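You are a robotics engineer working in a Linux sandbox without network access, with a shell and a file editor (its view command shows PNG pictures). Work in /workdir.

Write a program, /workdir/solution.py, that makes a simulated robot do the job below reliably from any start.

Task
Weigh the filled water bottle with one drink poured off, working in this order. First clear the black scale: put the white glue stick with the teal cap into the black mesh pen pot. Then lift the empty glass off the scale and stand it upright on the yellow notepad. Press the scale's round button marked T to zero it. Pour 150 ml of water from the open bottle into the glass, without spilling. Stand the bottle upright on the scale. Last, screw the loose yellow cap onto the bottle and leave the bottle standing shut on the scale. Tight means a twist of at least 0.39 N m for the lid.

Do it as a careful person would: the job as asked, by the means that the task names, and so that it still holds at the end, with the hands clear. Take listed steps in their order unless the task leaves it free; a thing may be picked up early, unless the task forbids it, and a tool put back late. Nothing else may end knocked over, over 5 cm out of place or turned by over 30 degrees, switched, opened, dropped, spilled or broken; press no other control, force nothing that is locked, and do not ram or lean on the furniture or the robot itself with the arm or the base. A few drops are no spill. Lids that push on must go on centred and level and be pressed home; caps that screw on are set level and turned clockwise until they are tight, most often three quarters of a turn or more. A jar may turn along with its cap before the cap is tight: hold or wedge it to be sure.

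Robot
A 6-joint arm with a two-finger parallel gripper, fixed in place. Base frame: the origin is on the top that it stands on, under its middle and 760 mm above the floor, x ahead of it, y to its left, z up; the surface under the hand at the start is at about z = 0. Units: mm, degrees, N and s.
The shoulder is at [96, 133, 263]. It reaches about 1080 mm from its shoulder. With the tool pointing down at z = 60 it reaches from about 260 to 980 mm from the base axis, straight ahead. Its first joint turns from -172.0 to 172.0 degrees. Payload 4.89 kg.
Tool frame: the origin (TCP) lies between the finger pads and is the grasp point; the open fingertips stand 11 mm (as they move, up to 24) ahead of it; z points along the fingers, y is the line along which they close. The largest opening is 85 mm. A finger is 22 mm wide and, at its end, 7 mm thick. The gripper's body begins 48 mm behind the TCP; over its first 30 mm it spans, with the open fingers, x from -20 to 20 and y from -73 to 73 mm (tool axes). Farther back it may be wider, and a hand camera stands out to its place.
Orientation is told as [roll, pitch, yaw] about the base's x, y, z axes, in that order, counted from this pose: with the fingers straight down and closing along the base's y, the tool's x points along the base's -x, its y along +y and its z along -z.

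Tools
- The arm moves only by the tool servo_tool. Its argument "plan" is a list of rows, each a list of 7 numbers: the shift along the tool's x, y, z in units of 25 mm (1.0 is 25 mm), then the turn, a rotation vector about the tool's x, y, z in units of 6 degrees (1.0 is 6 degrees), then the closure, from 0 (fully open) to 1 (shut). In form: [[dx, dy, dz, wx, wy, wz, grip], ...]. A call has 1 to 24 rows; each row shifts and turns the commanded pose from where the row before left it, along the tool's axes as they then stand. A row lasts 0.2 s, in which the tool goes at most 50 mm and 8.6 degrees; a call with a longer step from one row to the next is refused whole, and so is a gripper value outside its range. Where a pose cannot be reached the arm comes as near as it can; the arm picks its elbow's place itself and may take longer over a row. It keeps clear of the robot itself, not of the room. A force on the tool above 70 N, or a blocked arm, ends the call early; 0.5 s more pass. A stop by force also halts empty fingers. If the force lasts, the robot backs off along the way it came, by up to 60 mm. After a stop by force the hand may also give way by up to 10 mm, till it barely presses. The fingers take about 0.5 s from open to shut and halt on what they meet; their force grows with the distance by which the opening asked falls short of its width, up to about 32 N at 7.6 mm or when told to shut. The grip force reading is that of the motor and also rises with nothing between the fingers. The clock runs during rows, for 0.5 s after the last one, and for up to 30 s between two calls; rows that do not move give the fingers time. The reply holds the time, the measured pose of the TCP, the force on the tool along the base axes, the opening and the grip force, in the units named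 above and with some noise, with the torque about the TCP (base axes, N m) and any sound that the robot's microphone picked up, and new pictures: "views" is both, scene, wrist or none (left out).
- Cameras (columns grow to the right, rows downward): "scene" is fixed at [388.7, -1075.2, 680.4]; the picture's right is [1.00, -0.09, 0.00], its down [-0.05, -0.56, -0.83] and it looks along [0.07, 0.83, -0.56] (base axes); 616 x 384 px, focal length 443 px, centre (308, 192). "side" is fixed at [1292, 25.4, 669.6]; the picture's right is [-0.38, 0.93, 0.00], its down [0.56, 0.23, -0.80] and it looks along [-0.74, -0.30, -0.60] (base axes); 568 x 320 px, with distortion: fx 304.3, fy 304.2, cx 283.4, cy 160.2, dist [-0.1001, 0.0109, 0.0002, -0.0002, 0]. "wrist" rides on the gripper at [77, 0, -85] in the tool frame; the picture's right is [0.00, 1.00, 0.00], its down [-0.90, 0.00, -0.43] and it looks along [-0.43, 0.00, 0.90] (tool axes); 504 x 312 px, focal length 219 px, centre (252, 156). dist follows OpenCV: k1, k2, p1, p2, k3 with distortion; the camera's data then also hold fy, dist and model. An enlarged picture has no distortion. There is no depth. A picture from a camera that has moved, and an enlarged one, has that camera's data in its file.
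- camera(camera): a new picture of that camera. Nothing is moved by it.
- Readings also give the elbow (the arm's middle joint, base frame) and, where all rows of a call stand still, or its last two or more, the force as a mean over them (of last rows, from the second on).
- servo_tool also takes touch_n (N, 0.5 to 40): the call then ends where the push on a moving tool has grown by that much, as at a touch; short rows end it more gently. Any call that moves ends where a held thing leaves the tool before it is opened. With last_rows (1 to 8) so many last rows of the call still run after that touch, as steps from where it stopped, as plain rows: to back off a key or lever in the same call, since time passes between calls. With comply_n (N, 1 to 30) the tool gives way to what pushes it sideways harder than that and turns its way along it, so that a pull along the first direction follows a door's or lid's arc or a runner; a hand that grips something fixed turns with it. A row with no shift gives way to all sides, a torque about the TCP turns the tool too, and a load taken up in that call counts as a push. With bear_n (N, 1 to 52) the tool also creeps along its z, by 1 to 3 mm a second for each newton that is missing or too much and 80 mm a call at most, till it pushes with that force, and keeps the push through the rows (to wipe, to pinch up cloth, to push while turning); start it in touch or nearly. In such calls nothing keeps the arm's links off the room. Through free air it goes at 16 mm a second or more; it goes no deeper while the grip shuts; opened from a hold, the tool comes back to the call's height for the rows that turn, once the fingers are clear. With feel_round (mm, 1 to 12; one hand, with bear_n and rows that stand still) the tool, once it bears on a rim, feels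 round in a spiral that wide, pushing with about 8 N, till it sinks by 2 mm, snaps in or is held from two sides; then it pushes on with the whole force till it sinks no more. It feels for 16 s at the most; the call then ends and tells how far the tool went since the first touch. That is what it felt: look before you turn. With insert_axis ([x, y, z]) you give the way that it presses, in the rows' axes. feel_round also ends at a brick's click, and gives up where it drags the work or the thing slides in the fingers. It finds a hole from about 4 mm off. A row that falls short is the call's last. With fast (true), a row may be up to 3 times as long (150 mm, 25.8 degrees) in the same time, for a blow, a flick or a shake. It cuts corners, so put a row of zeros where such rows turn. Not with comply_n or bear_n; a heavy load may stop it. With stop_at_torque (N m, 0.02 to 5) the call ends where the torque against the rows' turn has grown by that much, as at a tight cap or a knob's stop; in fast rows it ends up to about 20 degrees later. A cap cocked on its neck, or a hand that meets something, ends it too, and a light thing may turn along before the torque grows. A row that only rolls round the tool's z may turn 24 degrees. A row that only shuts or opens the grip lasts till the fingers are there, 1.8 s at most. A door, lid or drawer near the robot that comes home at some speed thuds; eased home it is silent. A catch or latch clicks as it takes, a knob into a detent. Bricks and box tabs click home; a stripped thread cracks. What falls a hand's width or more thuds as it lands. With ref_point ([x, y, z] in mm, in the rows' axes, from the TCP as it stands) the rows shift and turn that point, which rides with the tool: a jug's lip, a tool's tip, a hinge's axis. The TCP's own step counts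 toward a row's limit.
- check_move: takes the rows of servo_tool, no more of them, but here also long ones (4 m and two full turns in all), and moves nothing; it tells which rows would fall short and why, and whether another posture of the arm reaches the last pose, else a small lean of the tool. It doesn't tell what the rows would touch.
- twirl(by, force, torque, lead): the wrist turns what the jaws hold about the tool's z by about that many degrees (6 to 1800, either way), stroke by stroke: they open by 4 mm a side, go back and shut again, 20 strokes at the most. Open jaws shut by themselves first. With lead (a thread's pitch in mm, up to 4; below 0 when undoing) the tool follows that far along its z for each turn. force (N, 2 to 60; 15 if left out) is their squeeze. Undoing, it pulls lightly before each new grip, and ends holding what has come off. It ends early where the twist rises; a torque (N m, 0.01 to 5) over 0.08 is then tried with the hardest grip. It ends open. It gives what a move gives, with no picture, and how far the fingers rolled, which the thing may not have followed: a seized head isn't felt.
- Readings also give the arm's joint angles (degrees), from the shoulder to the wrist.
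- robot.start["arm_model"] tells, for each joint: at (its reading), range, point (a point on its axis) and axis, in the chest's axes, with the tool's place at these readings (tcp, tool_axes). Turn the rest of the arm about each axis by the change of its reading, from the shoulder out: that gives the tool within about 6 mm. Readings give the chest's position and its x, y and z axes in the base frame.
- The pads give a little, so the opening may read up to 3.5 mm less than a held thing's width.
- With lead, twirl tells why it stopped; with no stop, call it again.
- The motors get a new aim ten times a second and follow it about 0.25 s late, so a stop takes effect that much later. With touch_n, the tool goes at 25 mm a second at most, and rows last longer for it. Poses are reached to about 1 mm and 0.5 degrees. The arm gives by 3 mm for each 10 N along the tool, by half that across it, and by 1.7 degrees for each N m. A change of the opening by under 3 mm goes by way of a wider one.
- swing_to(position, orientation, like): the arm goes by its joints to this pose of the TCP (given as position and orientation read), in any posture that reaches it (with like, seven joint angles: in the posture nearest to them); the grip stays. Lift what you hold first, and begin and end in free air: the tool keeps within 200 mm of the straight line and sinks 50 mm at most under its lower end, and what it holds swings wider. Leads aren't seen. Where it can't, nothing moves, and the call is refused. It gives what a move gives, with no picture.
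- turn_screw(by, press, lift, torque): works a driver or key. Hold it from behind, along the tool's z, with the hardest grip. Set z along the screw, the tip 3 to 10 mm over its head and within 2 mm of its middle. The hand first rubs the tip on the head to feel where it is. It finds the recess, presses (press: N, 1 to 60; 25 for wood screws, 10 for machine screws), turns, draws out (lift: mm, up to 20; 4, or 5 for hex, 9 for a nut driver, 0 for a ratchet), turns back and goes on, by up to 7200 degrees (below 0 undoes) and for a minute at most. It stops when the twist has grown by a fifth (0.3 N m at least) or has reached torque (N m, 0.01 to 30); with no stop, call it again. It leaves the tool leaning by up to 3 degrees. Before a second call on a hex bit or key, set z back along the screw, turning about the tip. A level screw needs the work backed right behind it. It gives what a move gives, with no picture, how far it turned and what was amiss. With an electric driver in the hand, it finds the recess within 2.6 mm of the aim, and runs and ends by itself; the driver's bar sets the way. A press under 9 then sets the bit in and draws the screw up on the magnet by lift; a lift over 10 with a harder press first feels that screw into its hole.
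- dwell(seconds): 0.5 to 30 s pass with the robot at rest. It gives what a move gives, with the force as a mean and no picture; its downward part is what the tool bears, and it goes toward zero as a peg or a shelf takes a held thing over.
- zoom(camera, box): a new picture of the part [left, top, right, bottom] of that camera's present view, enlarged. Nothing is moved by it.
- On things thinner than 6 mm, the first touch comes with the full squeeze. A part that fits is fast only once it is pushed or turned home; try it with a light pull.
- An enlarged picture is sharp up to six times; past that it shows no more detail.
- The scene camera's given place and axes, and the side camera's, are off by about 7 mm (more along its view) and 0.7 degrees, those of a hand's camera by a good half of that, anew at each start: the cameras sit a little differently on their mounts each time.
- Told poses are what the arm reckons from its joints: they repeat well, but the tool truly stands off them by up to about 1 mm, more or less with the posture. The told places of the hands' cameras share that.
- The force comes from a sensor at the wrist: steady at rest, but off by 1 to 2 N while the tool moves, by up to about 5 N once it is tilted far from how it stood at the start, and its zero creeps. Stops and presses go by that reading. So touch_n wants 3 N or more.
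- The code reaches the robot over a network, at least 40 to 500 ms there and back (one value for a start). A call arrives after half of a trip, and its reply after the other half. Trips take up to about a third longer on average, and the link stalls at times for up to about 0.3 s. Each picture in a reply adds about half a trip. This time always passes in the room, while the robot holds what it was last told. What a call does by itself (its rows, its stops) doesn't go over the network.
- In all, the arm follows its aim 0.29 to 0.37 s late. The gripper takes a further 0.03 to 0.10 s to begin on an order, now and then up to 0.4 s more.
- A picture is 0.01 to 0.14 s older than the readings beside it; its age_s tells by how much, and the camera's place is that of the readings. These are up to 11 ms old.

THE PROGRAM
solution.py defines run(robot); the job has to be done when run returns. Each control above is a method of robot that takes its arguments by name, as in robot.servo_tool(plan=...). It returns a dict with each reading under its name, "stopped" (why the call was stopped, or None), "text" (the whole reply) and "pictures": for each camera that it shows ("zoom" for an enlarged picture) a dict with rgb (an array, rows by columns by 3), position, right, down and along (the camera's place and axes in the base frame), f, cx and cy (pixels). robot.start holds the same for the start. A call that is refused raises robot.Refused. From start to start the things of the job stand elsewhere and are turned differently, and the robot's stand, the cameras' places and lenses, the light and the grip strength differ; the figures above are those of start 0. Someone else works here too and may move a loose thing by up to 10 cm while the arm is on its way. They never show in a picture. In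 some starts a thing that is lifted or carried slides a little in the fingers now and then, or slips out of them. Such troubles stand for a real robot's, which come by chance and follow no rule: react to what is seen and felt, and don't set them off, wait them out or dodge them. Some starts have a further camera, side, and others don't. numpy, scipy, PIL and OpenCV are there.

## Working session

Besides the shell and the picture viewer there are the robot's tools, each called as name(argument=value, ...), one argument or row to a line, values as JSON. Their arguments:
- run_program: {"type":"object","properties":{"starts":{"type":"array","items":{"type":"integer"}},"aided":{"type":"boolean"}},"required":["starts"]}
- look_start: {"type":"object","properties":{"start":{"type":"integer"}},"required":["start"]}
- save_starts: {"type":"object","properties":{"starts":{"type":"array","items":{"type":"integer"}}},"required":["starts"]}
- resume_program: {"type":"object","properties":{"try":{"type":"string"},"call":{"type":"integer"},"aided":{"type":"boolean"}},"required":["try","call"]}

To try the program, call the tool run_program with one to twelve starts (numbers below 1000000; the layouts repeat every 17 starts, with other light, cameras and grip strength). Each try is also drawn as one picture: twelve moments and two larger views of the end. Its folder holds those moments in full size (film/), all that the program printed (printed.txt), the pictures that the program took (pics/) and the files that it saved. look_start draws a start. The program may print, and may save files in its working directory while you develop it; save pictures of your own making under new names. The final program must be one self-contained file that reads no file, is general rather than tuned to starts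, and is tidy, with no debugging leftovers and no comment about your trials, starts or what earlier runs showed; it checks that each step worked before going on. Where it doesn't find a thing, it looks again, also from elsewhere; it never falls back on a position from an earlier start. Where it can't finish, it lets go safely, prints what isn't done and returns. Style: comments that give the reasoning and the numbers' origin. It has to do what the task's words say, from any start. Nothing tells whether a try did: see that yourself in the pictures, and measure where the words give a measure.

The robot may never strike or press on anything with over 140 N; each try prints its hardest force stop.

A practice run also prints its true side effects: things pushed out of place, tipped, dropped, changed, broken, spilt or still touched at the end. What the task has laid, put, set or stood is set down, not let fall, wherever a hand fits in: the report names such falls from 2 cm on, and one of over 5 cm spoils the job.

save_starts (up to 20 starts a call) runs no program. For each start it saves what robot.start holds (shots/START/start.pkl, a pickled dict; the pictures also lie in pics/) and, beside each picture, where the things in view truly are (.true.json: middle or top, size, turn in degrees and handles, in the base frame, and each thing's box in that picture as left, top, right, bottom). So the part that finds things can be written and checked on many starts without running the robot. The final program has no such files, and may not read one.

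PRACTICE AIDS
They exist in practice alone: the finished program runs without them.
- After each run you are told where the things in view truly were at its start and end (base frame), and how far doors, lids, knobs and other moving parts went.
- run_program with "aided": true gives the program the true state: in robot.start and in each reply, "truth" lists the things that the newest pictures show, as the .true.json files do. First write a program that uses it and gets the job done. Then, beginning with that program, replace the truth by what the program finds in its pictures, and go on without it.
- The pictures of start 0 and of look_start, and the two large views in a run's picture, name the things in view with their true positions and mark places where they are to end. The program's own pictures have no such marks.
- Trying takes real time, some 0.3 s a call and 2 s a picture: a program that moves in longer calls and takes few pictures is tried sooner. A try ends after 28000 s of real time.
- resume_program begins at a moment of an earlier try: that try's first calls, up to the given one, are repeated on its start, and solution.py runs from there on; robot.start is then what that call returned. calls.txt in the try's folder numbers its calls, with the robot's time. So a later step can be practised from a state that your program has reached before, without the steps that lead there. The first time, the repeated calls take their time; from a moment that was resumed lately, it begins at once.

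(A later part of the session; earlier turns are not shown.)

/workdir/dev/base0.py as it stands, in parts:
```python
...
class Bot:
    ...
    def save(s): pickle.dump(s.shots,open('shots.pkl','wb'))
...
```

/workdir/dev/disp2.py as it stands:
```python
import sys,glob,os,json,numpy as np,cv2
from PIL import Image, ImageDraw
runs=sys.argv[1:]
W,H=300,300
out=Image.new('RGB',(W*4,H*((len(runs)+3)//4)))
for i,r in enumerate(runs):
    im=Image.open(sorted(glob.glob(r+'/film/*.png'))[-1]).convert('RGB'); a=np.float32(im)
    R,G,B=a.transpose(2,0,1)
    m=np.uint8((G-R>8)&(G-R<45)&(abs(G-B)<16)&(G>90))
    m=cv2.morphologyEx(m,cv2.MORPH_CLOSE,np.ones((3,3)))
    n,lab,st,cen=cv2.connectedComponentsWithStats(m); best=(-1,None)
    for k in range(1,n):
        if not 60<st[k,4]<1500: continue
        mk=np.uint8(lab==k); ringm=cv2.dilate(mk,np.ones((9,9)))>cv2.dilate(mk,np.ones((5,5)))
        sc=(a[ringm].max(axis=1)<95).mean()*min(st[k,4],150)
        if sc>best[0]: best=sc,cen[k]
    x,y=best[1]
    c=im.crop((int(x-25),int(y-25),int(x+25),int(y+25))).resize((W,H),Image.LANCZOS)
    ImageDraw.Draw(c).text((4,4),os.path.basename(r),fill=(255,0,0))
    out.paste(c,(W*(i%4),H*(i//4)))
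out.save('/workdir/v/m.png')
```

View /workdir/v/m.png

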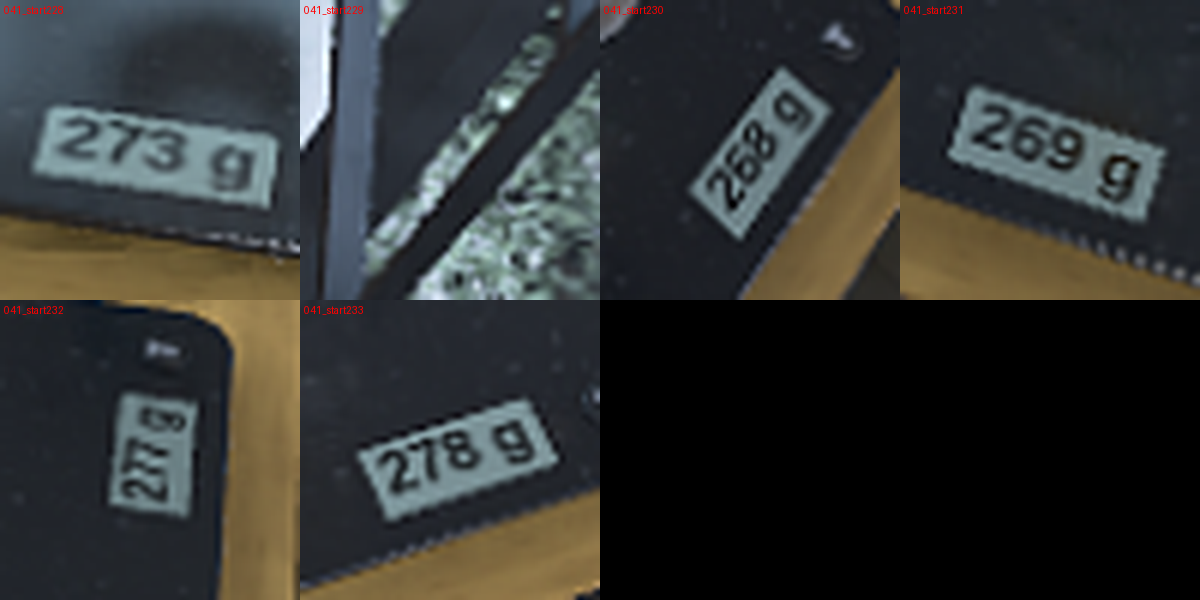

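```bash
cd /workdir/dev; python3 - <<'EOF'
from PIL import Image; import glob
r='../runs/041_start229'
a=Image.open(sorted(glob.glob(r+'/film/*.png'))[-1]).convert('RGB').crop((274,210,314,250)).resize((400,400),Image.LANCZOS).rotate(90)
b=Image.open(r+'/film.png').convert('RGB').crop((640,600,1280,1000))
o=Image.new('RGB',(1040,400)); o.paste(a,(0,0)); o.paste(b,(400,0)); o.save('/workdir/v/m.png')
EOF
```

```text
(no output)
```

View /workdir/v/m.png

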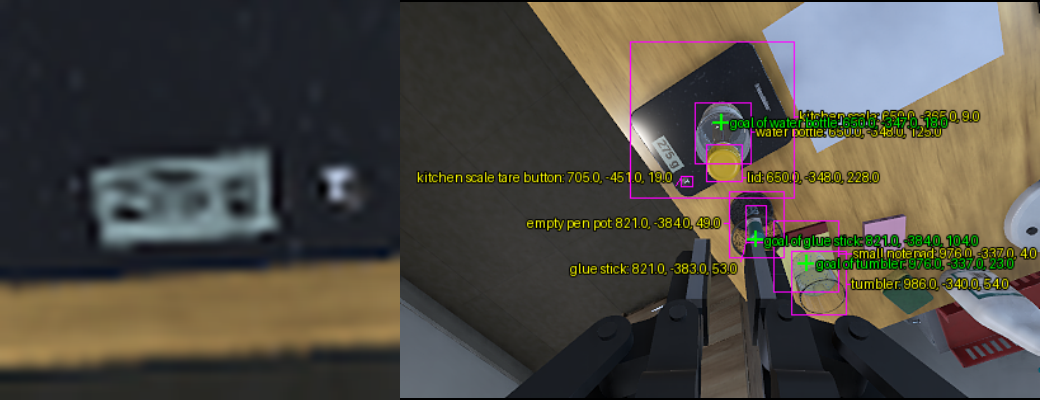

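run_program(
  starts=[234,235,236,237,238,239],
)

```text
start 234: the program ran to its end; ended at 372 s after 190 calls; force stops 0; side effects: none; picture: runs/042_start234/film.png
truly, at the start (base frame, mm): glue stick middle [672.0, -389.0, 67.0], turned 6.0 degrees; empty pen pot middle [954.0, -326.0, 49.0], turned 123.0 degrees; tumbler middle [614.0, -304.0, 64.0], turned 18.0 degrees; small notepad middle [875.0, -135.0, 4.0], turned 3.0 degrees; kitchen scale tare button middle [705.0, -451.0, 19.0], slid to -0.0 (shut 0.0, open 2.0); water bottle middle [249.0, -424.0, 107.0], turned 95.0 degrees; kitchen scale pan top [650.0, -347.0, 18.0], turned 0.0 degrees
truly, at the end (base frame, mm): glue stick middle [953.0, -326.0, 53.0], turned 16.0 degrees; empty pen pot middle [954.0, -326.0, 49.0], turned 123.0 degrees; tumbler middle [877.0, -145.0, 54.0], turned 38.0 degrees; small notepad middle [875.0, -135.0, 4.0], turned 3.0 degrees; kitchen scale tare button middle [705.0, -451.0, 19.0], slid to -0.0 (shut 0.0, open 2.0); water bottle middle [650.0, -346.0, 125.0], turned 101.0 degrees; kitchen scale pan top [650.0, -347.0, 18.0], turned 0.0 degrees; lid middle [650.0, -346.0, 228.0], turned 138.0 degrees; kitchen scale middle [650.0, -365.0, 9.0], turned 0.0 degrees; well done stamp middle [460.0, -190.0, 35.0], turned 14.0 degrees
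truly, parts that move: kitchen scale tare button slides from 0 (shut) to 2 (open) mm: -0 at the start, -0 to 1.5 on the way, -0 at the end; spray bottle trigger turns from 0 (shut) to 20 (open) degrees: -0 at the start, -0 to -0 on the way, -0 at the end; desk lamp switch slides from 0 (shut) to 2 (open) mm: -0 at the start, -0 to -0 on the way, -0 at the end
All done.

start 235: the program ran to its end; ended at 404 s after 186 calls; force stops 0; side effects: none; picture: runs/042_start235/film.png
truly, at the start (base frame, mm): glue stick middle [625.0, -219.0, 67.0], turned 16.0 degrees; empty pen pot middle [1025.0, -347.0, 49.0], turned -91.0 degrees; tumbler middle [568.0, -319.0, 64.0], turned -13.0 degrees; small notepad middle [825.0, -85.0, 4.0], turned 3.0 degrees; kitchen scale tare button middle [655.0, -401.0, 19.0], slid to -0.0 (shut 0.0, open 2.0); water bottle middle [406.0, -395.0, 107.0], turned -162.0 degrees; kitchen scale pan top [600.0, -297.0, 18.0], turned 0.0 degrees; purple flower stamp middle [371.0, 42.0, 26.0], turned 75.0 degrees; pen middle [650.0, 160.0, 5.0], turned 4.0 degrees; marker pen middle [650.0, 215.0, 9.0], turned -3.0 degrees; blue moon stamp middle [319.0, 58.0, 26.0], turned 50.0 degrees; thank you stamp middle [415.0, -70.0, 35.0], turned -27.0 degrees; blank sheet middle [625.0, -35.0, 0.0], its own corners [[520.0, -183.0, 0.0], [730.0, -184.0, 0.0], [730.0, 113.0, 0.0], [520.0, 113.0, 0.0]], 100% lying open; stamp tray middle [320.0, 50.0, 9.0], turned 0.0 degrees; pencil middle [640.0, 280.0, 4.0], turned 2.0 degrees; orange sun stamp middle [267.0, 42.0, 26.0], turned 25.0 degrees
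truly, at the end (base frame, mm): glue stick middle [1027.0, -347.0, 53.0], turned 46.0 degrees; empty pen pot middle [1025.0, -347.0, 49.0], turned -91.0 degrees; tumbler middle [826.0, -95.0, 54.0], turned 18.0 degrees; small notepad middle [825.0, -85.0, 4.0], turned 3.0 degrees; kitchen scale tare button middle [655.0, -401.0, 19.0], slid to -0.0 (shut 0.0, open 2.0); water bottle middle [588.0, -290.0, 125.0], turned 172.0 degrees; kitchen scale pan top [600.0, -297.0, 18.0], turned 0.0 degrees; lid middle [588.0, -290.0, 228.0], turned 139.0 degrees; kitchen scale middle [600.0, -315.0, 9.0], turned 0.0 degrees; well done stamp middle [410.0, -140.0, 35.0], turned 14.0 degrees
truly, parts that move: kitchen scale tare button slides from 0 (shut) to 2 (open) mm: -0 at the start, -0 to 1.5 on the way, -0 at the end; spray bottle trigger turns from 0 (shut) to 20 (open) degrees: -0 at the start, -0 to -0 on the way, -0 at the end; desk lamp switch slides from 0 (shut) to 2 (open) mm: -0 at the start, -0 to -0 on the way, -0 at the end
All done.

start 236: the program ran to its end; ended at 376 s after 188 calls; force stops 0; side effects: none; picture: runs/042_start236/film.png
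truly, at the start (base frame, mm): glue stick middle [601.0, -416.0, 67.0], turned 78.0 degrees; empty pen pot middle [810.0, -369.0, 49.0], turned -113.0 degrees; tumbler middle [681.0, -388.0, 64.0], turned 109.0 degrees; small notepad middle [875.0, -135.0, 4.0], turned 3.0 degrees; kitchen scale tare button middle [705.0, -451.0, 19.0], slid to -0.0 (shut 0.0, open 2.0); water bottle middle [357.0, -271.0, 107.0], turned -66.0 degrees; kitchen scale pan top [650.0, -347.0, 18.0], turned 0.0 degrees; well done stamp middle [460.0, -190.0, 35.0], turned 14.0 degrees; thank you stamp middle [465.0, -120.0, 35.0], turned -27.0 degrees; lid of the green ink pad middle [350.0, -165.0, 10.0], turned -3.0 degrees; green ink pad middle [348.0, -165.0, 6.0], turned -3.0 degrees; kitchen scale middle [650.0, -365.0, 9.0], turned 0.0 degrees; purple flower stamp middle [421.0, -8.0, 26.0], turned 75.0 degrees; blank sheet middle [675.0, -85.0, 0.0], its own corners [[570.0, -233.0, 0.0], [780.0, -234.0, 0.0], [780.0, 63.0, 0.0], [570.0, 63.0, 0.0]], 100% lying open; lid middle [280.0, -340.0, 7.0], turned 0.0 degrees; blue moon stamp middle [369.0, 8.0, 26.0], turned 50.0 degrees
truly, at the end (base frame, mm): glue stick middle [807.0, -370.0, 53.0], turned 48.0 degrees; empty pen pot middle [810.0, -369.0, 49.0], turned -113.0 degrees; tumbler middle [876.0, -147.0, 54.0], turned 129.0 degrees; small notepad middle [875.0, -135.0, 4.0], turned 3.0 degrees; kitchen scale tare button middle [705.0, -451.0, 19.0], slid to -0.0 (shut 0.0, open 2.0); water bottle middle [643.0, -343.0, 125.0], turned -78.0 degrees; lid middle [643.0, -343.0, 228.0], turned 138.0 degrees; kitchen scale middle [650.0, -365.0, 9.0], turned 0.0 degrees; well done stamp middle [460.0, -190.0, 35.0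], turned 14.0 degrees
truly, parts that move: kitchen scale tare button slides from 0 (shut) to 2 (open) mm: -0 at the start, -0 to 1.5 on the way, -0 at the end; spray bottle trigger turns from 0 (shut) to 20 (open) degrees: -0 at the start, -0 to -0 on the way, -0 at the end; desk lamp switch slides from 0 (shut) to 2 (open) mm: -0 at the start, -0 to -0 on the way, -0 at the end
All done.

start 237: the program ran to its end; ended at 447 s after 202 calls; force stops 0; side effects: none; picture: runs/042_start237/film.png
truly, at the start (base frame, mm): glue stick middle [666.0, -319.0, 67.0], turned 97.0 degrees; empty pen pot middle [773.0, -353.0, 49.0], turned 53.0 degrees; tumbler middle [593.0, -412.0, 64.0], turned -72.0 degrees; small notepad middle [825.0, -135.0, 4.0], turned 3.0 degrees; kitchen scale tare button middle [655.0, -451.0, 19.0], slid to -0.0 (shut 0.0, open 2.0); water bottle middle [450.0, -441.0, 107.0], turned -30.0 degrees; kitchen scale pan top [600.0, -347.0, 18.0], turned 0.0 degrees; blank sheet middle [625.0, -85.0, 0.0], its own corners [[520.0, -233.0, 0.0], [730.0, -234.0, 0.0], [730.0, 63.0, 0.0], [520.0, 63.0, 0.0]], 100% lying open; thank you stamp middle [415.0, -120.0, 35.0], turned -27.0 degrees; purple flower stamp middle [371.0, -8.0, 26.0], turned 75.0 degrees; pen middle [650.0, 110.0, 5.0], turned 4.0 degrees; well done stamp middle [410.0, -190.0, 35.0], turned 14.0 degrees
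truly, at the end (base frame, mm): glue stick middle [773.0, -352.0, 53.0], turned 77.0 degrees; empty pen pot middle [773.0, -353.0, 49.0], turned 53.0 degrees; tumbler middle [827.0, -146.0, 54.0], turned -32.0 degrees; small notepad middle [825.0, -135.0, 4.0], turned 3.0 degrees; kitchen scale tare button middle [655.0, -451.0, 19.0], slid to -0.0 (shut 0.0, open 2.0); water bottle middle [601.0, -348.0, 125.0], turned -67.0 degrees; kitchen scale pan top [600.0, -347.0, 18.0], turned 0.0 degrees; lid middle [601.0, -348.0, 228.0], turned 85.0 degrees; kitchen scale middle [600.0, -365.0, 9.0], turned 0.0 degrees; well done stamp middle [410.0, -190.0, 35.0], turned 14.0 degrees
truly, parts that move: kitchen scale tare button slides from 0 (shut) to 2 (open) mm: -0 at the start, -0 to 1.4 on the way, -0 at the end; spray bottle trigger turns from 0 (shut) to 20 (open) degrees: -0 at the start, -0 to -0 on the way, -0 at the end; desk lamp switch slides from 0 (shut) to 2 (open) mm: -0 at the start, -0 to -0 on the way, -0 at the end
All done.

start 238: the program ran to its end; ended at 377 s after 199 calls; force stops 0; side effects: none; picture: runs/042_start238/film.png
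truly, at the start (base frame, mm): glue stick middle [608.0, -277.0, 67.0], turned 17.0 degrees; empty pen pot middle [916.0, -439.0, 49.0], turned -174.0 degrees; tumbler middle [679.0, -415.0, 64.0], turned -112.0 degrees; small notepad middle [880.0, -228.0, 4.0], turned 179.0 degrees; water bottle middle [192.0, -394.0, 107.0], turned 92.0 degrees; kitchen scale pan top [650.0, -347.0, 18.0], turned 0.0 degrees
truly, at the end (base frame, mm): glue stick middle [916.0, -438.0, 53.0], turned 27.0 degrees; empty pen pot middle [916.0, -439.0, 49.0], turned -174.0 degrees; tumbler middle [881.0, -217.0, 54.0], turned -92.0 degrees; small notepad middle [880.0, -228.0, 4.0], turned 179.0 degrees; kitchen scale tare button middle [705.0, -451.0, 19.0], slid to -0.0 (shut 0.0, open 2.0); water bottle middle [650.0, -349.0, 125.0], turned 9.0 degrees; kitchen scale pan top [650.0, -347.0, 18.0], turned 0.0 degrees; lid middle [650.0, -349.0, 228.0], turned 138.0 degrees; kitchen scale middle [650.0, -365.0, 9.0], turned 0.0 degrees; well done stamp middle [460.0, -190.0, 35.0], turned 14.0 degrees
truly, parts that move: kitchen scale tare button slides from 0 (shut) to 2 (open) mm: -0 at the start, -0 to 1.5 on the way, -0 at the end; spray bottle trigger turns from 0 (shut) to 20 (open) degrees: -0 at the start, -0 to -0 on the way, -0 at the end; desk lamp switch slides from 0 (shut) to 2 (open) mm: -0 at the start, -0 to -0 on the way, -0 at the end
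All done.

start 239: the program ran to its end; ended at 428 s after 189 calls; force stops 0; side effects: none; picture: runs/042_start239/film.png
truly, at the start (base frame, mm): glue stick middle [582.0, -413.0, 67.0], turned -108.0 degrees; empty pen pot middle [949.0, -427.0, 49.0], turned 53.0 degrees; tumbler middle [613.0, -329.0, 64.0], turned -73.0 degrees; small notepad middle [875.0, -135.0, 4.0], turned 3.0 degrees; kitchen scale tare button middle [705.0, -451.0, 19.0], slid to -0.0 (shut 0.0, open 2.0); water bottle middle [314.0, -426.0, 107.0], turned 149.0 degrees; kitchen scale pan top [650.0, -347.0, 18.0], turned 0.0 degrees; purple flower stamp middle [421.0, -8.0, 26.0], turned 75.0 degrees; blue moon stamp middle [369.0, 8.0, 26.0], turned 50.0 degrees; orange sun stamp middle [317.0, -8.0, 26.0], turned 25.0 degrees; stamp tray middle [370.0, 0.0, 9.0], turned 0.0 degrees; thank you stamp middle [465.0, -120.0, 35.0], turned -27.0 degrees; yellow star stamp middle [265.0, 8.0, 26.0], turned 0.0 degrees; well done stamp middle [460.0, -190.0, 35.0], turned 14.0 degrees; lid of the green ink pad middle [350.0, -165.0, 10.0], turned -3.0 degrees; eraser middle [320.0, 200.0, 6.0], turned 20.0 degrees
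truly, at the end (base frame, mm): glue stick middle [952.0, -427.0, 53.0], turned -162.0 degrees; empty pen pot middle [949.0, -427.0, 49.0], turned 53.0 degrees; tumbler middle [876.0, -146.0, 54.0], turned -53.0 degrees; small notepad middle [875.0, -135.0, 4.0], turned 3.0 degrees; kitchen scale tare button middle [705.0, -451.0, 19.0], slid to -0.0 (shut 0.0, open 2.0); water bottle middle [647.0, -345.0, 125.0], turned 131.0 degrees; kitchen scale pan top [650.0, -347.0, 18.0], turned 0.0 degrees; lid middle [647.0, -345.0, 228.0], turned 138.0 degrees; kitchen scale middle [650.0, -365.0, 9.0], turned 0.0 degrees; well done stamp middle [460.0, -190.0, 35.0], turned 14.0 degrees
truly, parts that move: kitchen scale tare button slides from 0 (shut) to 2 (open) mm: -0 at the start, -0 to 1.5 on the way, -0 at the end; spray bottle trigger turns from 0 (shut) to 20 (open) degrees: -0 at the start, -0 to -0 on the way, -0 at the end; desk lamp switch slides from 0 (shut) to 2 (open) mm: -0 at the start, -0 to -0 on the way, -0 at the end
All done.
```

```bash
cd /workdir/dev; python3 disp2.py ../runs/042*; cat ../runs/042*/printed.txt
```

```text
All done.
All done.
All done.
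All done.
All done.
All done.
```

View /workdir/v/m.png

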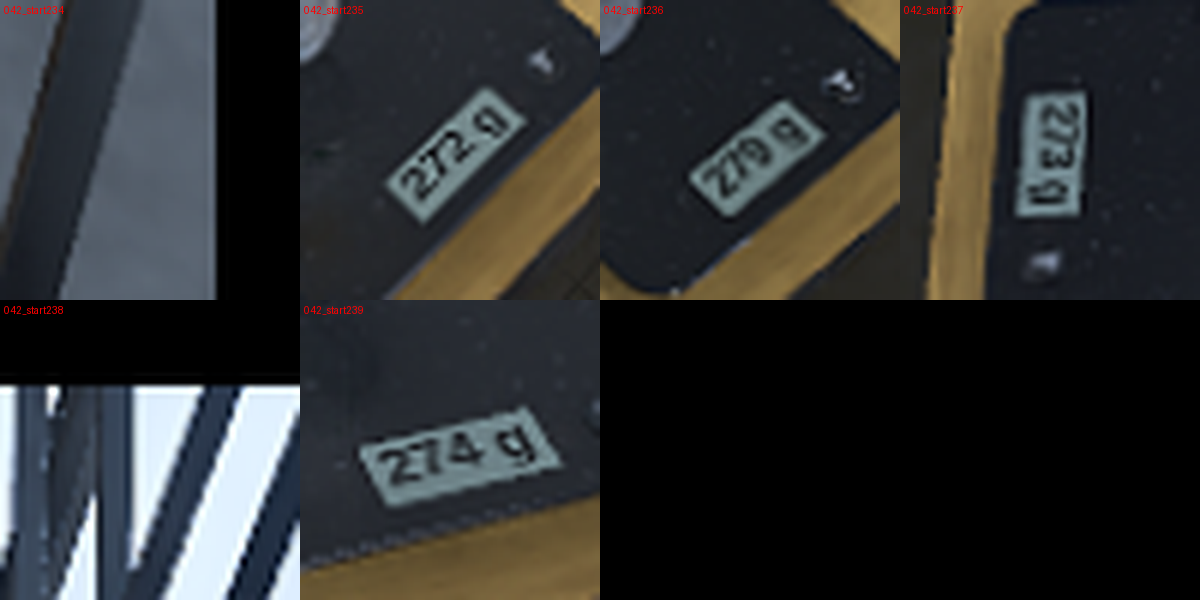

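```bash
cd /workdir/dev; cat > ends.py <<'EOF'
import sys
from PIL import Image
runs=sys.argv[1:]
o=Image.new('RGB',(1280,400*len(runs)))
for i,r in enumerate(runs): o.paste(Image.open(r+'/film.png').convert('RGB').crop((0,600,1280,1000)),(0,400*i))
o.save('/workdir/v/m.png')
EOF
python3 ends.py ../runs/042_start234 ../runs/042_start238
```

```text
(no output)
```

View /workdir/v/m.png

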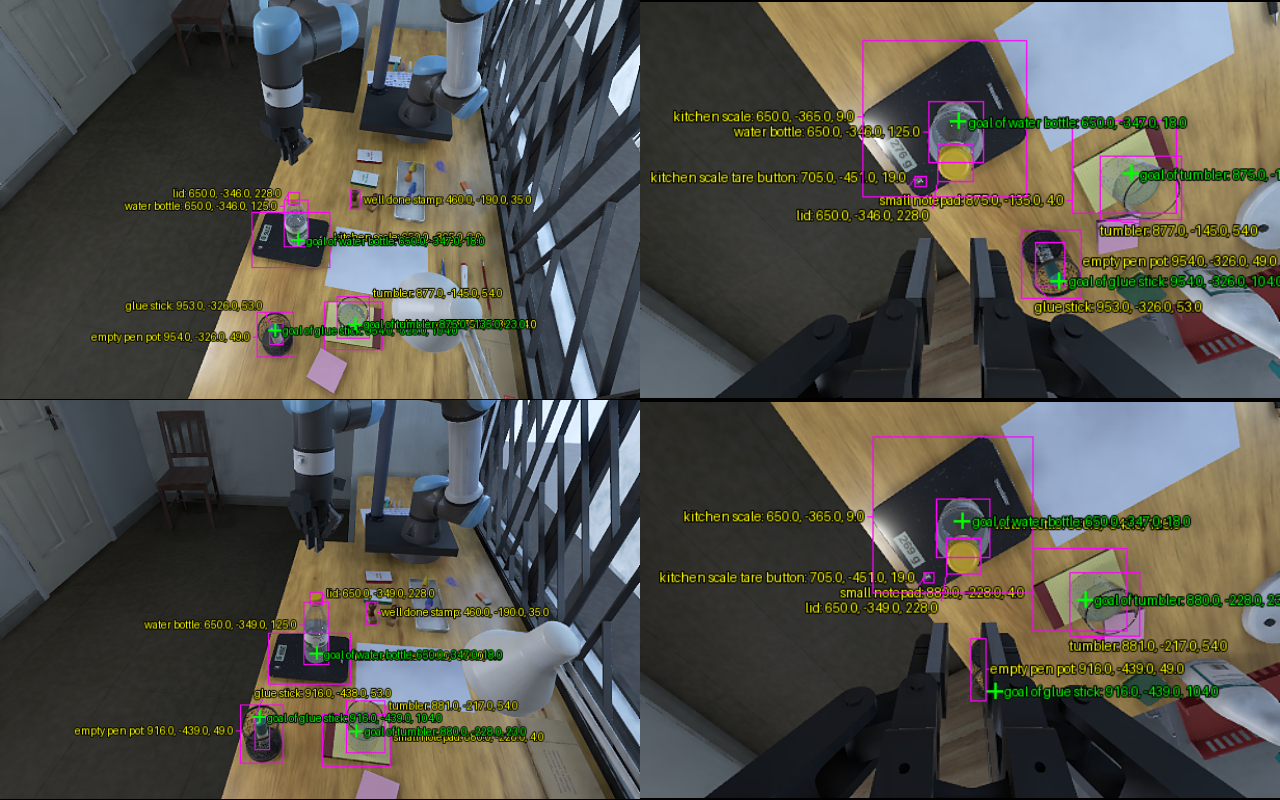

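run_program(
  starts=[240,241,242,243,244,245,246,247],
)

```text
start 240: the program ran to its end; ended at 435 s after 227 calls; force stops 0; side effects: none; picture: runs/043_start240/film.png
truly, at the start (base frame, mm): glue stick middle [614.0, -277.0, 67.0], turned 170.0 degrees; empty pen pot middle [936.0, -315.0, 49.0], turned 48.0 degrees; tumbler middle [559.0, -374.0, 64.0], turned -172.0 degrees; small notepad middle [795.0, -282.0, 4.0], turned -4.0 degrees; kitchen scale tare button middle [655.0, -451.0, 19.0], slid to -0.0 (shut 0.0, open 2.0); water bottle middle [331.0, -295.0, 107.0], turned -157.0 degrees; kitchen scale pan top [600.0, -347.0, 18.0], turned 0.0 degrees; thank you stamp middle [415.0, -120.0, 35.0], turned -27.0 degrees; well done stamp middle [410.0, -190.0, 35.0], turned 14.0 degrees; blank sheet middle [625.0, -85.0, 0.0], its own corners [[520.0, -233.0, 0.0], [730.0, -234.0, 0.0], [730.0, 63.0, 0.0], [520.0, 63.0, 0.0]], 100% lying open; purple flower stamp middle [371.0, -8.0, 26.0], turned 75.0 degrees; kitchen scale middle [600.0, -365.0, 9.0], turned 0.0 degrees; lid of the green ink pad middle [300.0, -165.0, 10.0], turned -3.0 degrees
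truly, at the end (base frame, mm): glue stick middle [938.0, -315.0, 53.0], turned -148.0 degrees; empty pen pot middle [936.0, -315.0, 49.0], turned 48.0 degrees; tumbler middle [795.0, -293.0, 54.0], turned -153.0 degrees; small notepad middle [795.0, -282.0, 4.0], turned -4.0 degrees; kitchen scale tare button middle [655.0, -451.0, 19.0], slid to -0.0 (shut 0.0, open 2.0); water bottle middle [600.0, -350.0, 125.0], turned 151.0 degrees; kitchen scale pan top [600.0, -347.0, 18.0], turned 0.0 degrees; lid middle [600.0, -350.0, 228.0], turned 139.0 degrees; kitchen scale middle [600.0, -365.0, 9.0], turned 0.0 degrees; well done stamp middle [410.0, -190.0, 35.0], turned 14.0 degrees
truly, parts that move: kitchen scale tare button slides from 0 (shut) to 2 (open) mm: -0 at the start, -0 to 1.5 on the way, -0 at the end; spray bottle trigger turns from 0 (shut) to 20 (open) degrees: -0 at the start, -0 to -0 on the way, -0 at the end
Trouble: what was held has left the fingers
All done.

start 241: the program ran to its end; ended at 424 s after 208 calls; force stops 0; side effects: none; picture: runs/043_start241/film.png
truly, at the start (base frame, mm): glue stick middle [611.0, -272.0, 67.0], turned 7.0 degrees; empty pen pot middle [997.0, -387.0, 49.0], turned 0.0 degrees; tumbler middle [622.0, -353.0, 64.0], turned 97.0 degrees; small notepad middle [875.0, -135.0, 4.0], turned 3.0 degrees; kitchen scale tare button middle [705.0, -451.0, 19.0], slid to -0.0 (shut 0.0, open 2.0); water bottle middle [174.0, -397.0, 107.0], turned 89.0 degrees; kitchen scale pan top [650.0, -347.0, 18.0], turned 0.0 degrees; thank you stamp middle [465.0, -120.0, 35.0], turned -27.0 degrees; purple flower stamp middle [421.0, -8.0, 26.0], turned 75.0 degrees; well done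 stamp middle [460.0, -190.0, 35.0], turned 14.0 degrees; blue moon stamp middle [369.0, 8.0, 26.0], turned 50.0 degrees; lid of the green ink pad middle [350.0, -165.0, 10.0], turned -3.0 degrees; orange sun stamp middle [317.0, -8.0, 26.0], turned 25.0 degrees; stamp tray middle [370.0, 0.0, 9.0], turned 0.0 degrees
truly, at the end (base frame, mm): glue stick middle [994.0, -385.0, 53.0], turned 56.0 degrees; empty pen pot middle [997.0, -387.0, 49.0], turned 0.0 degrees; tumbler middle [876.0, -146.0, 54.0], turned 117.0 degrees; small notepad middle [875.0, -135.0, 4.0], turned 3.0 degrees; kitchen scale tare button middle [705.0, -451.0, 19.0], slid to -0.0 (shut 0.0, open 2.0); water bottle middle [651.0, -347.0, 125.0], turned 84.0 degrees; kitchen scale pan top [650.0, -347.0, 18.0], turned 0.0 degrees; lid middle [651.0, -347.0, 228.0], turned 138.0 degrees; kitchen scale middle [650.0, -365.0, 9.0], turned 0.0 degrees; well done stamp middle [460.0, -190.0, 35.0], turned 14.0 degrees
truly, parts that move: kitchen scale tare button slides from 0 (shut) to 2 (open) mm: -0 at the start, -0 to 1.5 on the way, -0 at the end; spray bottle trigger turns from 0 (shut) to 20 (open) degrees: -0 at the start, -0 to -0 on the way, -0 at the end; desk lamp switch slides from 0 (shut) to 2 (open) mm: -0 at the start, -0 to -0 on the way, -0 at the end
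All done.

start 242: the program ran to its end; ended at 432 s after 230 calls; force stops 0; side effects: none; picture: runs/043_start242/film.png
truly, at the start (base frame, mm): glue stick middle [688.0, -345.0, 67.0], turned -126.0 degrees; empty pen pot middle [1069.0, -378.0, 49.0], turned 31.0 degrees; tumbler middle [640.0, -249.0, 64.0], turned 74.0 degrees; small notepad middle [875.0, -85.0, 4.0], turned 3.0 degrees; kitchen scale tare button middle [705.0, -401.0, 19.0], slid to -0.0 (shut 0.0, open 2.0); water bottle middle [166.0, -307.0, 107.0], turned -105.0 degrees; kitchen scale pan top [650.0, -297.0, 18.0], turned 0.0 degrees
truly, at the end (base frame, mm): glue stick middle [1059.0, -375.0, 53.0], turned 150.0 degrees; empty pen pot middle [1068.0, -377.0, 49.0], turned 30.0 degrees; tumbler middle [875.0, -95.0, 54.0], turned 90.0 degrees; small notepad middle [875.0, -85.0, 4.0], turned 3.0 degrees; kitchen scale tare button middle [705.0, -401.0, 19.0], slid to -0.0 (shut 0.0, open 2.0); water bottle middle [649.0, -303.0, 125.0], turned -169.0 degrees; kitchen scale pan top [650.0, -297.0, 18.0], turned 0.0 degrees; lid middle [649.0, -303.0, 228.0], turned 119.0 degrees; kitchen scale middle [650.0, -315.0, 9.0], turned 0.0 degrees; well done stamp middle [460.0, -140.0, 35.0], turned 14.0 degrees
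truly, parts that move: kitchen scale tare button slides from 0 (shut) to 2 (open) mm: -0 at the start, -0 to 1.6 on the way, -0 at the end; spray bottle trigger turns from 0 (shut) to 20 (open) degrees: -0 at the start, -0 to -0 on the way, -0 at the end; desk lamp switch slides from 0 (shut) to 2 (open) mm: -0 at the start, -0 to -0 on the way, -0 at the end
Trouble: the bottle has slid down and has to be taken anew
All done.

start 243: the program ran to its end; ended at 393 s after 190 calls; force stops 0; side effects: none; picture: runs/043_start243/film.png
truly, at the start (base frame, mm): glue stick middle [619.0, -375.0, 67.0], turned -166.0 degrees; empty pen pot middle [1059.0, -286.0, 49.0], turned -58.0 degrees; tumbler middle [624.0, -254.0, 64.0], turned -36.0 degrees; small notepad middle [825.0, -85.0, 4.0], turned 3.0 degrees; kitchen scale tare button middle [655.0, -401.0, 19.0], slid to -0.0 (shut 0.0, open 2.0); water bottle middle [445.0, -310.0, 107.0], turned -26.0 degrees; kitchen scale pan top [600.0, -297.0, 18.0], turned 0.0 degrees; kitchen scale middle [600.0, -315.0, 9.0], turned 0.0 degrees; well done stamp middle [410.0, -140.0, 35.0], turned 14.0 degrees; thank you stamp middle [415.0, -70.0, 35.0], turned -27.0 degrees; lid of the green ink pad middle [300.0, -115.0, 10.0], turned -3.0 degrees; lid middle [230.0, -290.0, 7.0], turned 0.0 degrees; green ink pad middle [298.0, -115.0, 6.0], turned -3.0 degrees
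truly, at the end (base frame, mm): glue stick middle [1052.0, -288.0, 53.0], turned -177.0 degrees; empty pen pot middle [1058.0, -286.0, 49.0], turned -59.0 degrees; tumbler middle [826.0, -97.0, 54.0], turned 13.0 degrees; small notepad middle [825.0, -85.0, 4.0], turned 3.0 degrees; kitchen scale tare button middle [655.0, -401.0, 19.0], slid to -0.0 (shut 0.0, open 2.0); water bottle middle [599.0, -296.0, 125.0], turned -39.0 degrees; kitchen scale pan top [600.0, -297.0, 18.0], turned 0.0 degrees; lid middle [599.0, -296.0, 228.0], turned 139.0 degrees; kitchen scale middle [600.0, -315.0, 9.0], turned 0.0 degrees; well done stamp middle [410.0, -140.0, 35.0], turned 14.0 degrees
truly, parts that move: kitchen scale tare button slides from 0 (shut) to 2 (open) mm: -0 at the start, -0 to 1.5 on the way, -0 at the end; spray bottle trigger turns from 0 (shut) to 20 (open) degrees: -0 at the start, -0 to -0 on the way, -0 at the end; desk lamp switch slides from 0 (shut) to 2 (open) mm: -0 at the start, -0 to -0 on the way, -0 at the end
All done.

start 244: the program ran to its end; ended at 352 s after 188 calls; force stops 0; side effects: none; picture: runs/043_start244/film.png
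truly, at the start (base frame, mm): glue stick middle [686.0, -390.0, 67.0], turned 101.0 degrees; empty pen pot middle [827.0, -421.0, 49.0], turned -88.0 degrees; tumbler middle [611.0, -298.0, 64.0], turned -114.0 degrees; small notepad middle [875.0, -135.0, 4.0], turned 3.0 degrees; kitchen scale tare button middle [705.0, -451.0, 19.0], slid to -0.0 (shut 0.0, open 2.0); water bottle middle [364.0, -293.0, 107.0], turned 138.0 degrees; kitchen scale pan top [650.0, -347.0, 18.0], turned 0.0 degrees; well done stamp middle [460.0, -190.0, 35.0], turned 14.0 degrees; lid middle [280.0, -340.0, 7.0], turned 0.0 degrees; lid of the green ink pad middle [350.0, -165.0, 10.0], turned -3.0 degrees; green ink pad middle [348.0, -165.0, 6.0], turned -3.0 degrees; thank you stamp middle [465.0, -120.0, 35.0], turned -27.0 degrees
truly, at the end (base frame, mm): glue stick middle [826.0, -419.0, 53.0], turned 102.0 degrees; empty pen pot middle [827.0, -421.0, 49.0], turned -88.0 degrees; tumbler middle [875.0, -146.0, 54.0], turned -65.0 degrees; small notepad middle [875.0, -135.0, 4.0], turned 3.0 degrees; kitchen scale tare button middle [705.0, -451.0, 19.0], slid to -0.0 (shut 0.0, open 2.0); water bottle middle [651.0, -349.0, 125.0], turned 105.0 degrees; kitchen scale pan top [650.0, -347.0, 18.0], turned 0.0 degrees; lid middle [651.0, -349.0, 228.0], turned 138.0 degrees; kitchen scale middle [650.0, -365.0, 9.0], turned 0.0 degrees; well done stamp middle [460.0, -190.0, 35.0], turned 14.0 degrees
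truly, parts that move: kitchen scale tare button slides from 0 (shut) to 2 (open) mm: -0 at the start, -0 to 1.5 on the way, -0 at the end; spray bottle trigger turns from 0 (shut) to 20 (open) degrees: -0 at the start, -0 to -0 on the way, -0 at the end; desk lamp switch slides from 0 (shut) to 2 (open) mm: -0 at the start, -0 to -0 on the way, -0 at the end
All done.

start 245: the program ran to its end; ended at 442 s after 233 calls; force stops 0; side effects: none; picture: runs/043_start245/film.png
truly, at the start (base frame, mm): glue stick middle [683.0, -389.0, 67.0], turned -39.0 degrees; empty pen pot middle [924.0, -375.0, 49.0], turned -180.0 degrees; tumbler middle [610.0, -379.0, 64.0], turned 83.0 degrees; small notepad middle [875.0, -135.0, 4.0], turned 3.0 degrees; kitchen scale tare button middle [705.0, -451.0, 19.0], slid to -0.0 (shut 0.0, open 2.0); water bottle middle [360.0, -368.0, 107.0], turned 141.0 degrees; kitchen scale pan top [650.0, -347.0, 18.0], turned 0.0 degrees; thank you stamp middle [465.0, -120.0, 35.0], turned -27.0 degrees; purple flower stamp middle [421.0, -8.0, 26.0], turned 75.0 degrees; well done stamp middle [460.0, -190.0, 35.0], turned 14.0 degrees; blank sheet middle [675.0, -85.0, 0.0], its own corners [[570.0, -233.0, 0.0], [780.0, -234.0, 0.0], [780.0, 63.0, 0.0], [570.0, 63.0, 0.0]], 100% lying open; blue moon stamp middle [369.0, 8.0, 26.0], turned 50.0 degrees; stamp tray middle [370.0, 0.0, 9.0], turned 0.0 degrees
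truly, at the end (base frame, mm): glue stick middle [924.0, -375.0, 53.0], turned -59.0 degrees; empty pen pot middle [924.0, -375.0, 49.0], turned -179.0 degrees; tumbler middle [876.0, -146.0, 54.0], turned 144.0 degrees; small notepad middle [875.0, -135.0, 4.0], turned 3.0 degrees; kitchen scale tare button middle [705.0, -451.0, 19.0], slid to -0.0 (shut 0.0, open 2.0); water bottle middle [649.0, -347.0, 125.0], turned 132.0 degrees; kitchen scale pan top [650.0, -347.0, 18.0], turned 0.0 degrees; lid middle [649.0, -347.0, 228.0], turned 118.0 degrees; kitchen scale middle [650.0, -365.0, 9.0], turned 0.0 degrees; well done stamp middle [460.0, -190.0, 35.0], turned 14.0 degrees
truly, parts that move: kitchen scale tare button slides from 0 (shut) to 2 (open) mm: -0 at the start, -0 to 1.5 on the way, -0 at the end; spray bottle trigger turns from 0 (shut) to 20 (open) degrees: -0 at the start, -0 to -0 on the way, -0 at the end; desk lamp switch slides from 0 (shut) to 2 (open) mm: -0 at the start, -0 to -0 on the way, -0 at the end
Trouble: the bottle has slid down and has to be taken anew
All done.

start 246: the program ran to its end; ended at 364 s after 189 calls; force stops 0; side effects: none; picture: runs/043_start246/film.png
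truly, at the start (base frame, mm): glue stick middle [671.0, -422.0, 67.0], turned -78.0 degrees; empty pen pot middle [821.0, -384.0, 49.0], turned -142.0 degrees; tumbler middle [629.0, -328.0, 64.0], turned 118.0 degrees; small notepad middle [976.0, -337.0, 4.0], turned 79.0 degrees; kitchen scale tare button middle [705.0, -451.0, 19.0], slid to -0.0 (shut 0.0, open 2.0); water bottle middle [508.0, -466.0, 107.0], turned 18.0 degrees; kitchen scale pan top [650.0, -347.0, 18.0], turned 0.0 degrees; well done stamp middle [460.0, -190.0, 35.0], turned 14.0 degrees; thank you stamp middle [465.0, -120.0, 35.0], turned -27.0 degrees; lid of the green ink pad middle [350.0, -165.0, 10.0], turned -3.0 degrees; green ink pad middle [348.0, -165.0, 6.0], turned -3.0 degrees; purple flower stamp middle [421.0, -8.0, 26.0], turned 75.0 degrees
truly, at the end (base frame, mm): glue stick middle [821.0, -383.0, 53.0], turned -78.0 degrees; empty pen pot middle [821.0, -384.0, 49.0], turned -142.0 degrees; tumbler middle [988.0, -340.0, 54.0], turned 128.0 degrees; small notepad middle [976.0, -337.0, 4.0], turned 79.0 degrees; kitchen scale tare button middle [705.0, -451.0, 19.0], slid to -0.0 (shut 0.0, open 2.0); water bottle middle [651.0, -353.0, 125.0], turned -19.0 degrees; kitchen scale pan top [650.0, -347.0, 18.0], turned 0.0 degrees; lid middle [651.0, -353.0, 228.0], turned 138.0 degrees; kitchen scale middle [650.0, -365.0, 9.0], turned 0.0 degrees; well done stamp middle [460.0, -190.0, 35.0], turned 14.0 degrees
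truly, parts that move: kitchen scale tare button slides from 0 (shut) to 2 (open) mm: -0 at the start, -0 to 1.5 on the way, -0 at the end; spray bottle trigger turns from 0 (shut) to 20 (open) degrees: -0 at the start, -0 to -0 on the way, -0 at the end; desk lamp switch slides from 0 (shut) to 2 (open) mm: -0 at the start, -0 to -0 on the way, -0 at the end
All done.

start 247: the program ran to its end; ended at 1491 s after 733 calls; force stops 0; side effects: none; picture: runs/043_start247/film.png
truly, at the start (base frame, mm): glue stick middle [646.0, -350.0, 67.0], turned 53.0 degrees; empty pen pot middle [1051.0, -310.0, 49.0], turned 160.0 degrees; tumbler middle [562.0, -259.0, 64.0], turned -137.0 degrees; small notepad middle [825.0, -85.0, 4.0], turned 3.0 degrees; kitchen scale tare button middle [655.0, -401.0, 19.0], slid to -0.0 (shut 0.0, open 2.0); water bottle middle [437.0, -253.0, 107.0], turned -139.0 degrees; kitchen scale pan top [600.0, -297.0, 18.0], turned 0.0 degrees; lid middle [230.0, -290.0, 7.0], turned 0.0 degrees; well done stamp middle [410.0, -140.0, 35.0], turned 14.0 degrees; kitchen scale middle [600.0, -315.0, 9.0], turned 0.0 degrees; lid of the green ink pad middle [300.0, -115.0, 10.0], turned -3.0 degrees
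truly, at the end (base frame, mm): glue stick middle [1044.0, -311.0, 53.0], turned 23.0 degrees; empty pen pot middle [1051.0, -310.0, 49.0], turned 160.0 degrees; tumbler middle [825.0, -96.0, 54.0], turned -147.0 degrees; small notepad middle [825.0, -85.0, 4.0], turned 3.0 degrees; kitchen scale tare button middle [655.0, -401.0, 19.0], slid to -0.0 (shut 0.0, open 2.0); water bottle middle [601.0, -299.0, 125.0], turned 171.0 degrees; kitchen scale pan top [600.0, -297.0, 18.0], turned 0.0 degrees; lid middle [601.0, -299.0, 228.0], turned 164.0 degrees; kitchen scale middle [600.0, -315.0, 9.0], turned 0.0 degrees; well done stamp middle [410.0, -140.0, 35.0], turned 14.0 degrees
truly, parts that move: kitchen scale tare button slides from 0 (shut) to 2 (open) mm: -0 at the start, -0 to 1.5 on the way, -0 at the end; spray bottle trigger turns from 0 (shut) to 20 (open) degrees: -0 at the start, -0 to -0 on the way, -0 at the end; desk lamp switch slides from 0 (shut) to 2 (open) mm: -0 at the start, -0 to -0 on the way, -0 at the end
Trouble: what was held has left the fingers
Trouble: what was held has left the fingers
Trouble: the cap does not stay where it is seen
Trouble: not to be found: cap
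Trouble: the cap does not stay where it is seen
Trouble: the cap does not stay where it is seen
Trouble: the cap does not stay where it is seen
All done.
```

```bash
cd /workdir/dev; cat > disp3.py <<'EOF'
import sys,glob,os,json,numpy as np,cv2
from PIL import Image, ImageDraw
runs=sys.argv[1:]
W,H=300,300
out=Image.new('RGB',(W*4,H*((len(runs)+3)//4)))
for i,r in enumerate(runs):
    c=Image.open(r+'/film.png').convert('RGB').crop((850,690,960,800)).resize((W,H),Image.LANCZOS).rotate(50,Image.BICUBIC)
    ImageDraw.Draw(c).text((4,4),os.path.basename(r),fill=(255,0,0))
    out.paste(c,(W*(i%4),H*(i//4)))
a=Image.open('/workdir/v/m.png'); o=Image.new('RGB',(W*4,out.height*2)); o.paste(a,(0,0)); o.paste(out,(0,out.height)); o.save('/workdir/v/m.png')
EOF
python3 disp2.py ../runs/043*; python3 disp3.py ../runs/043*
```

```text
(no output)
```

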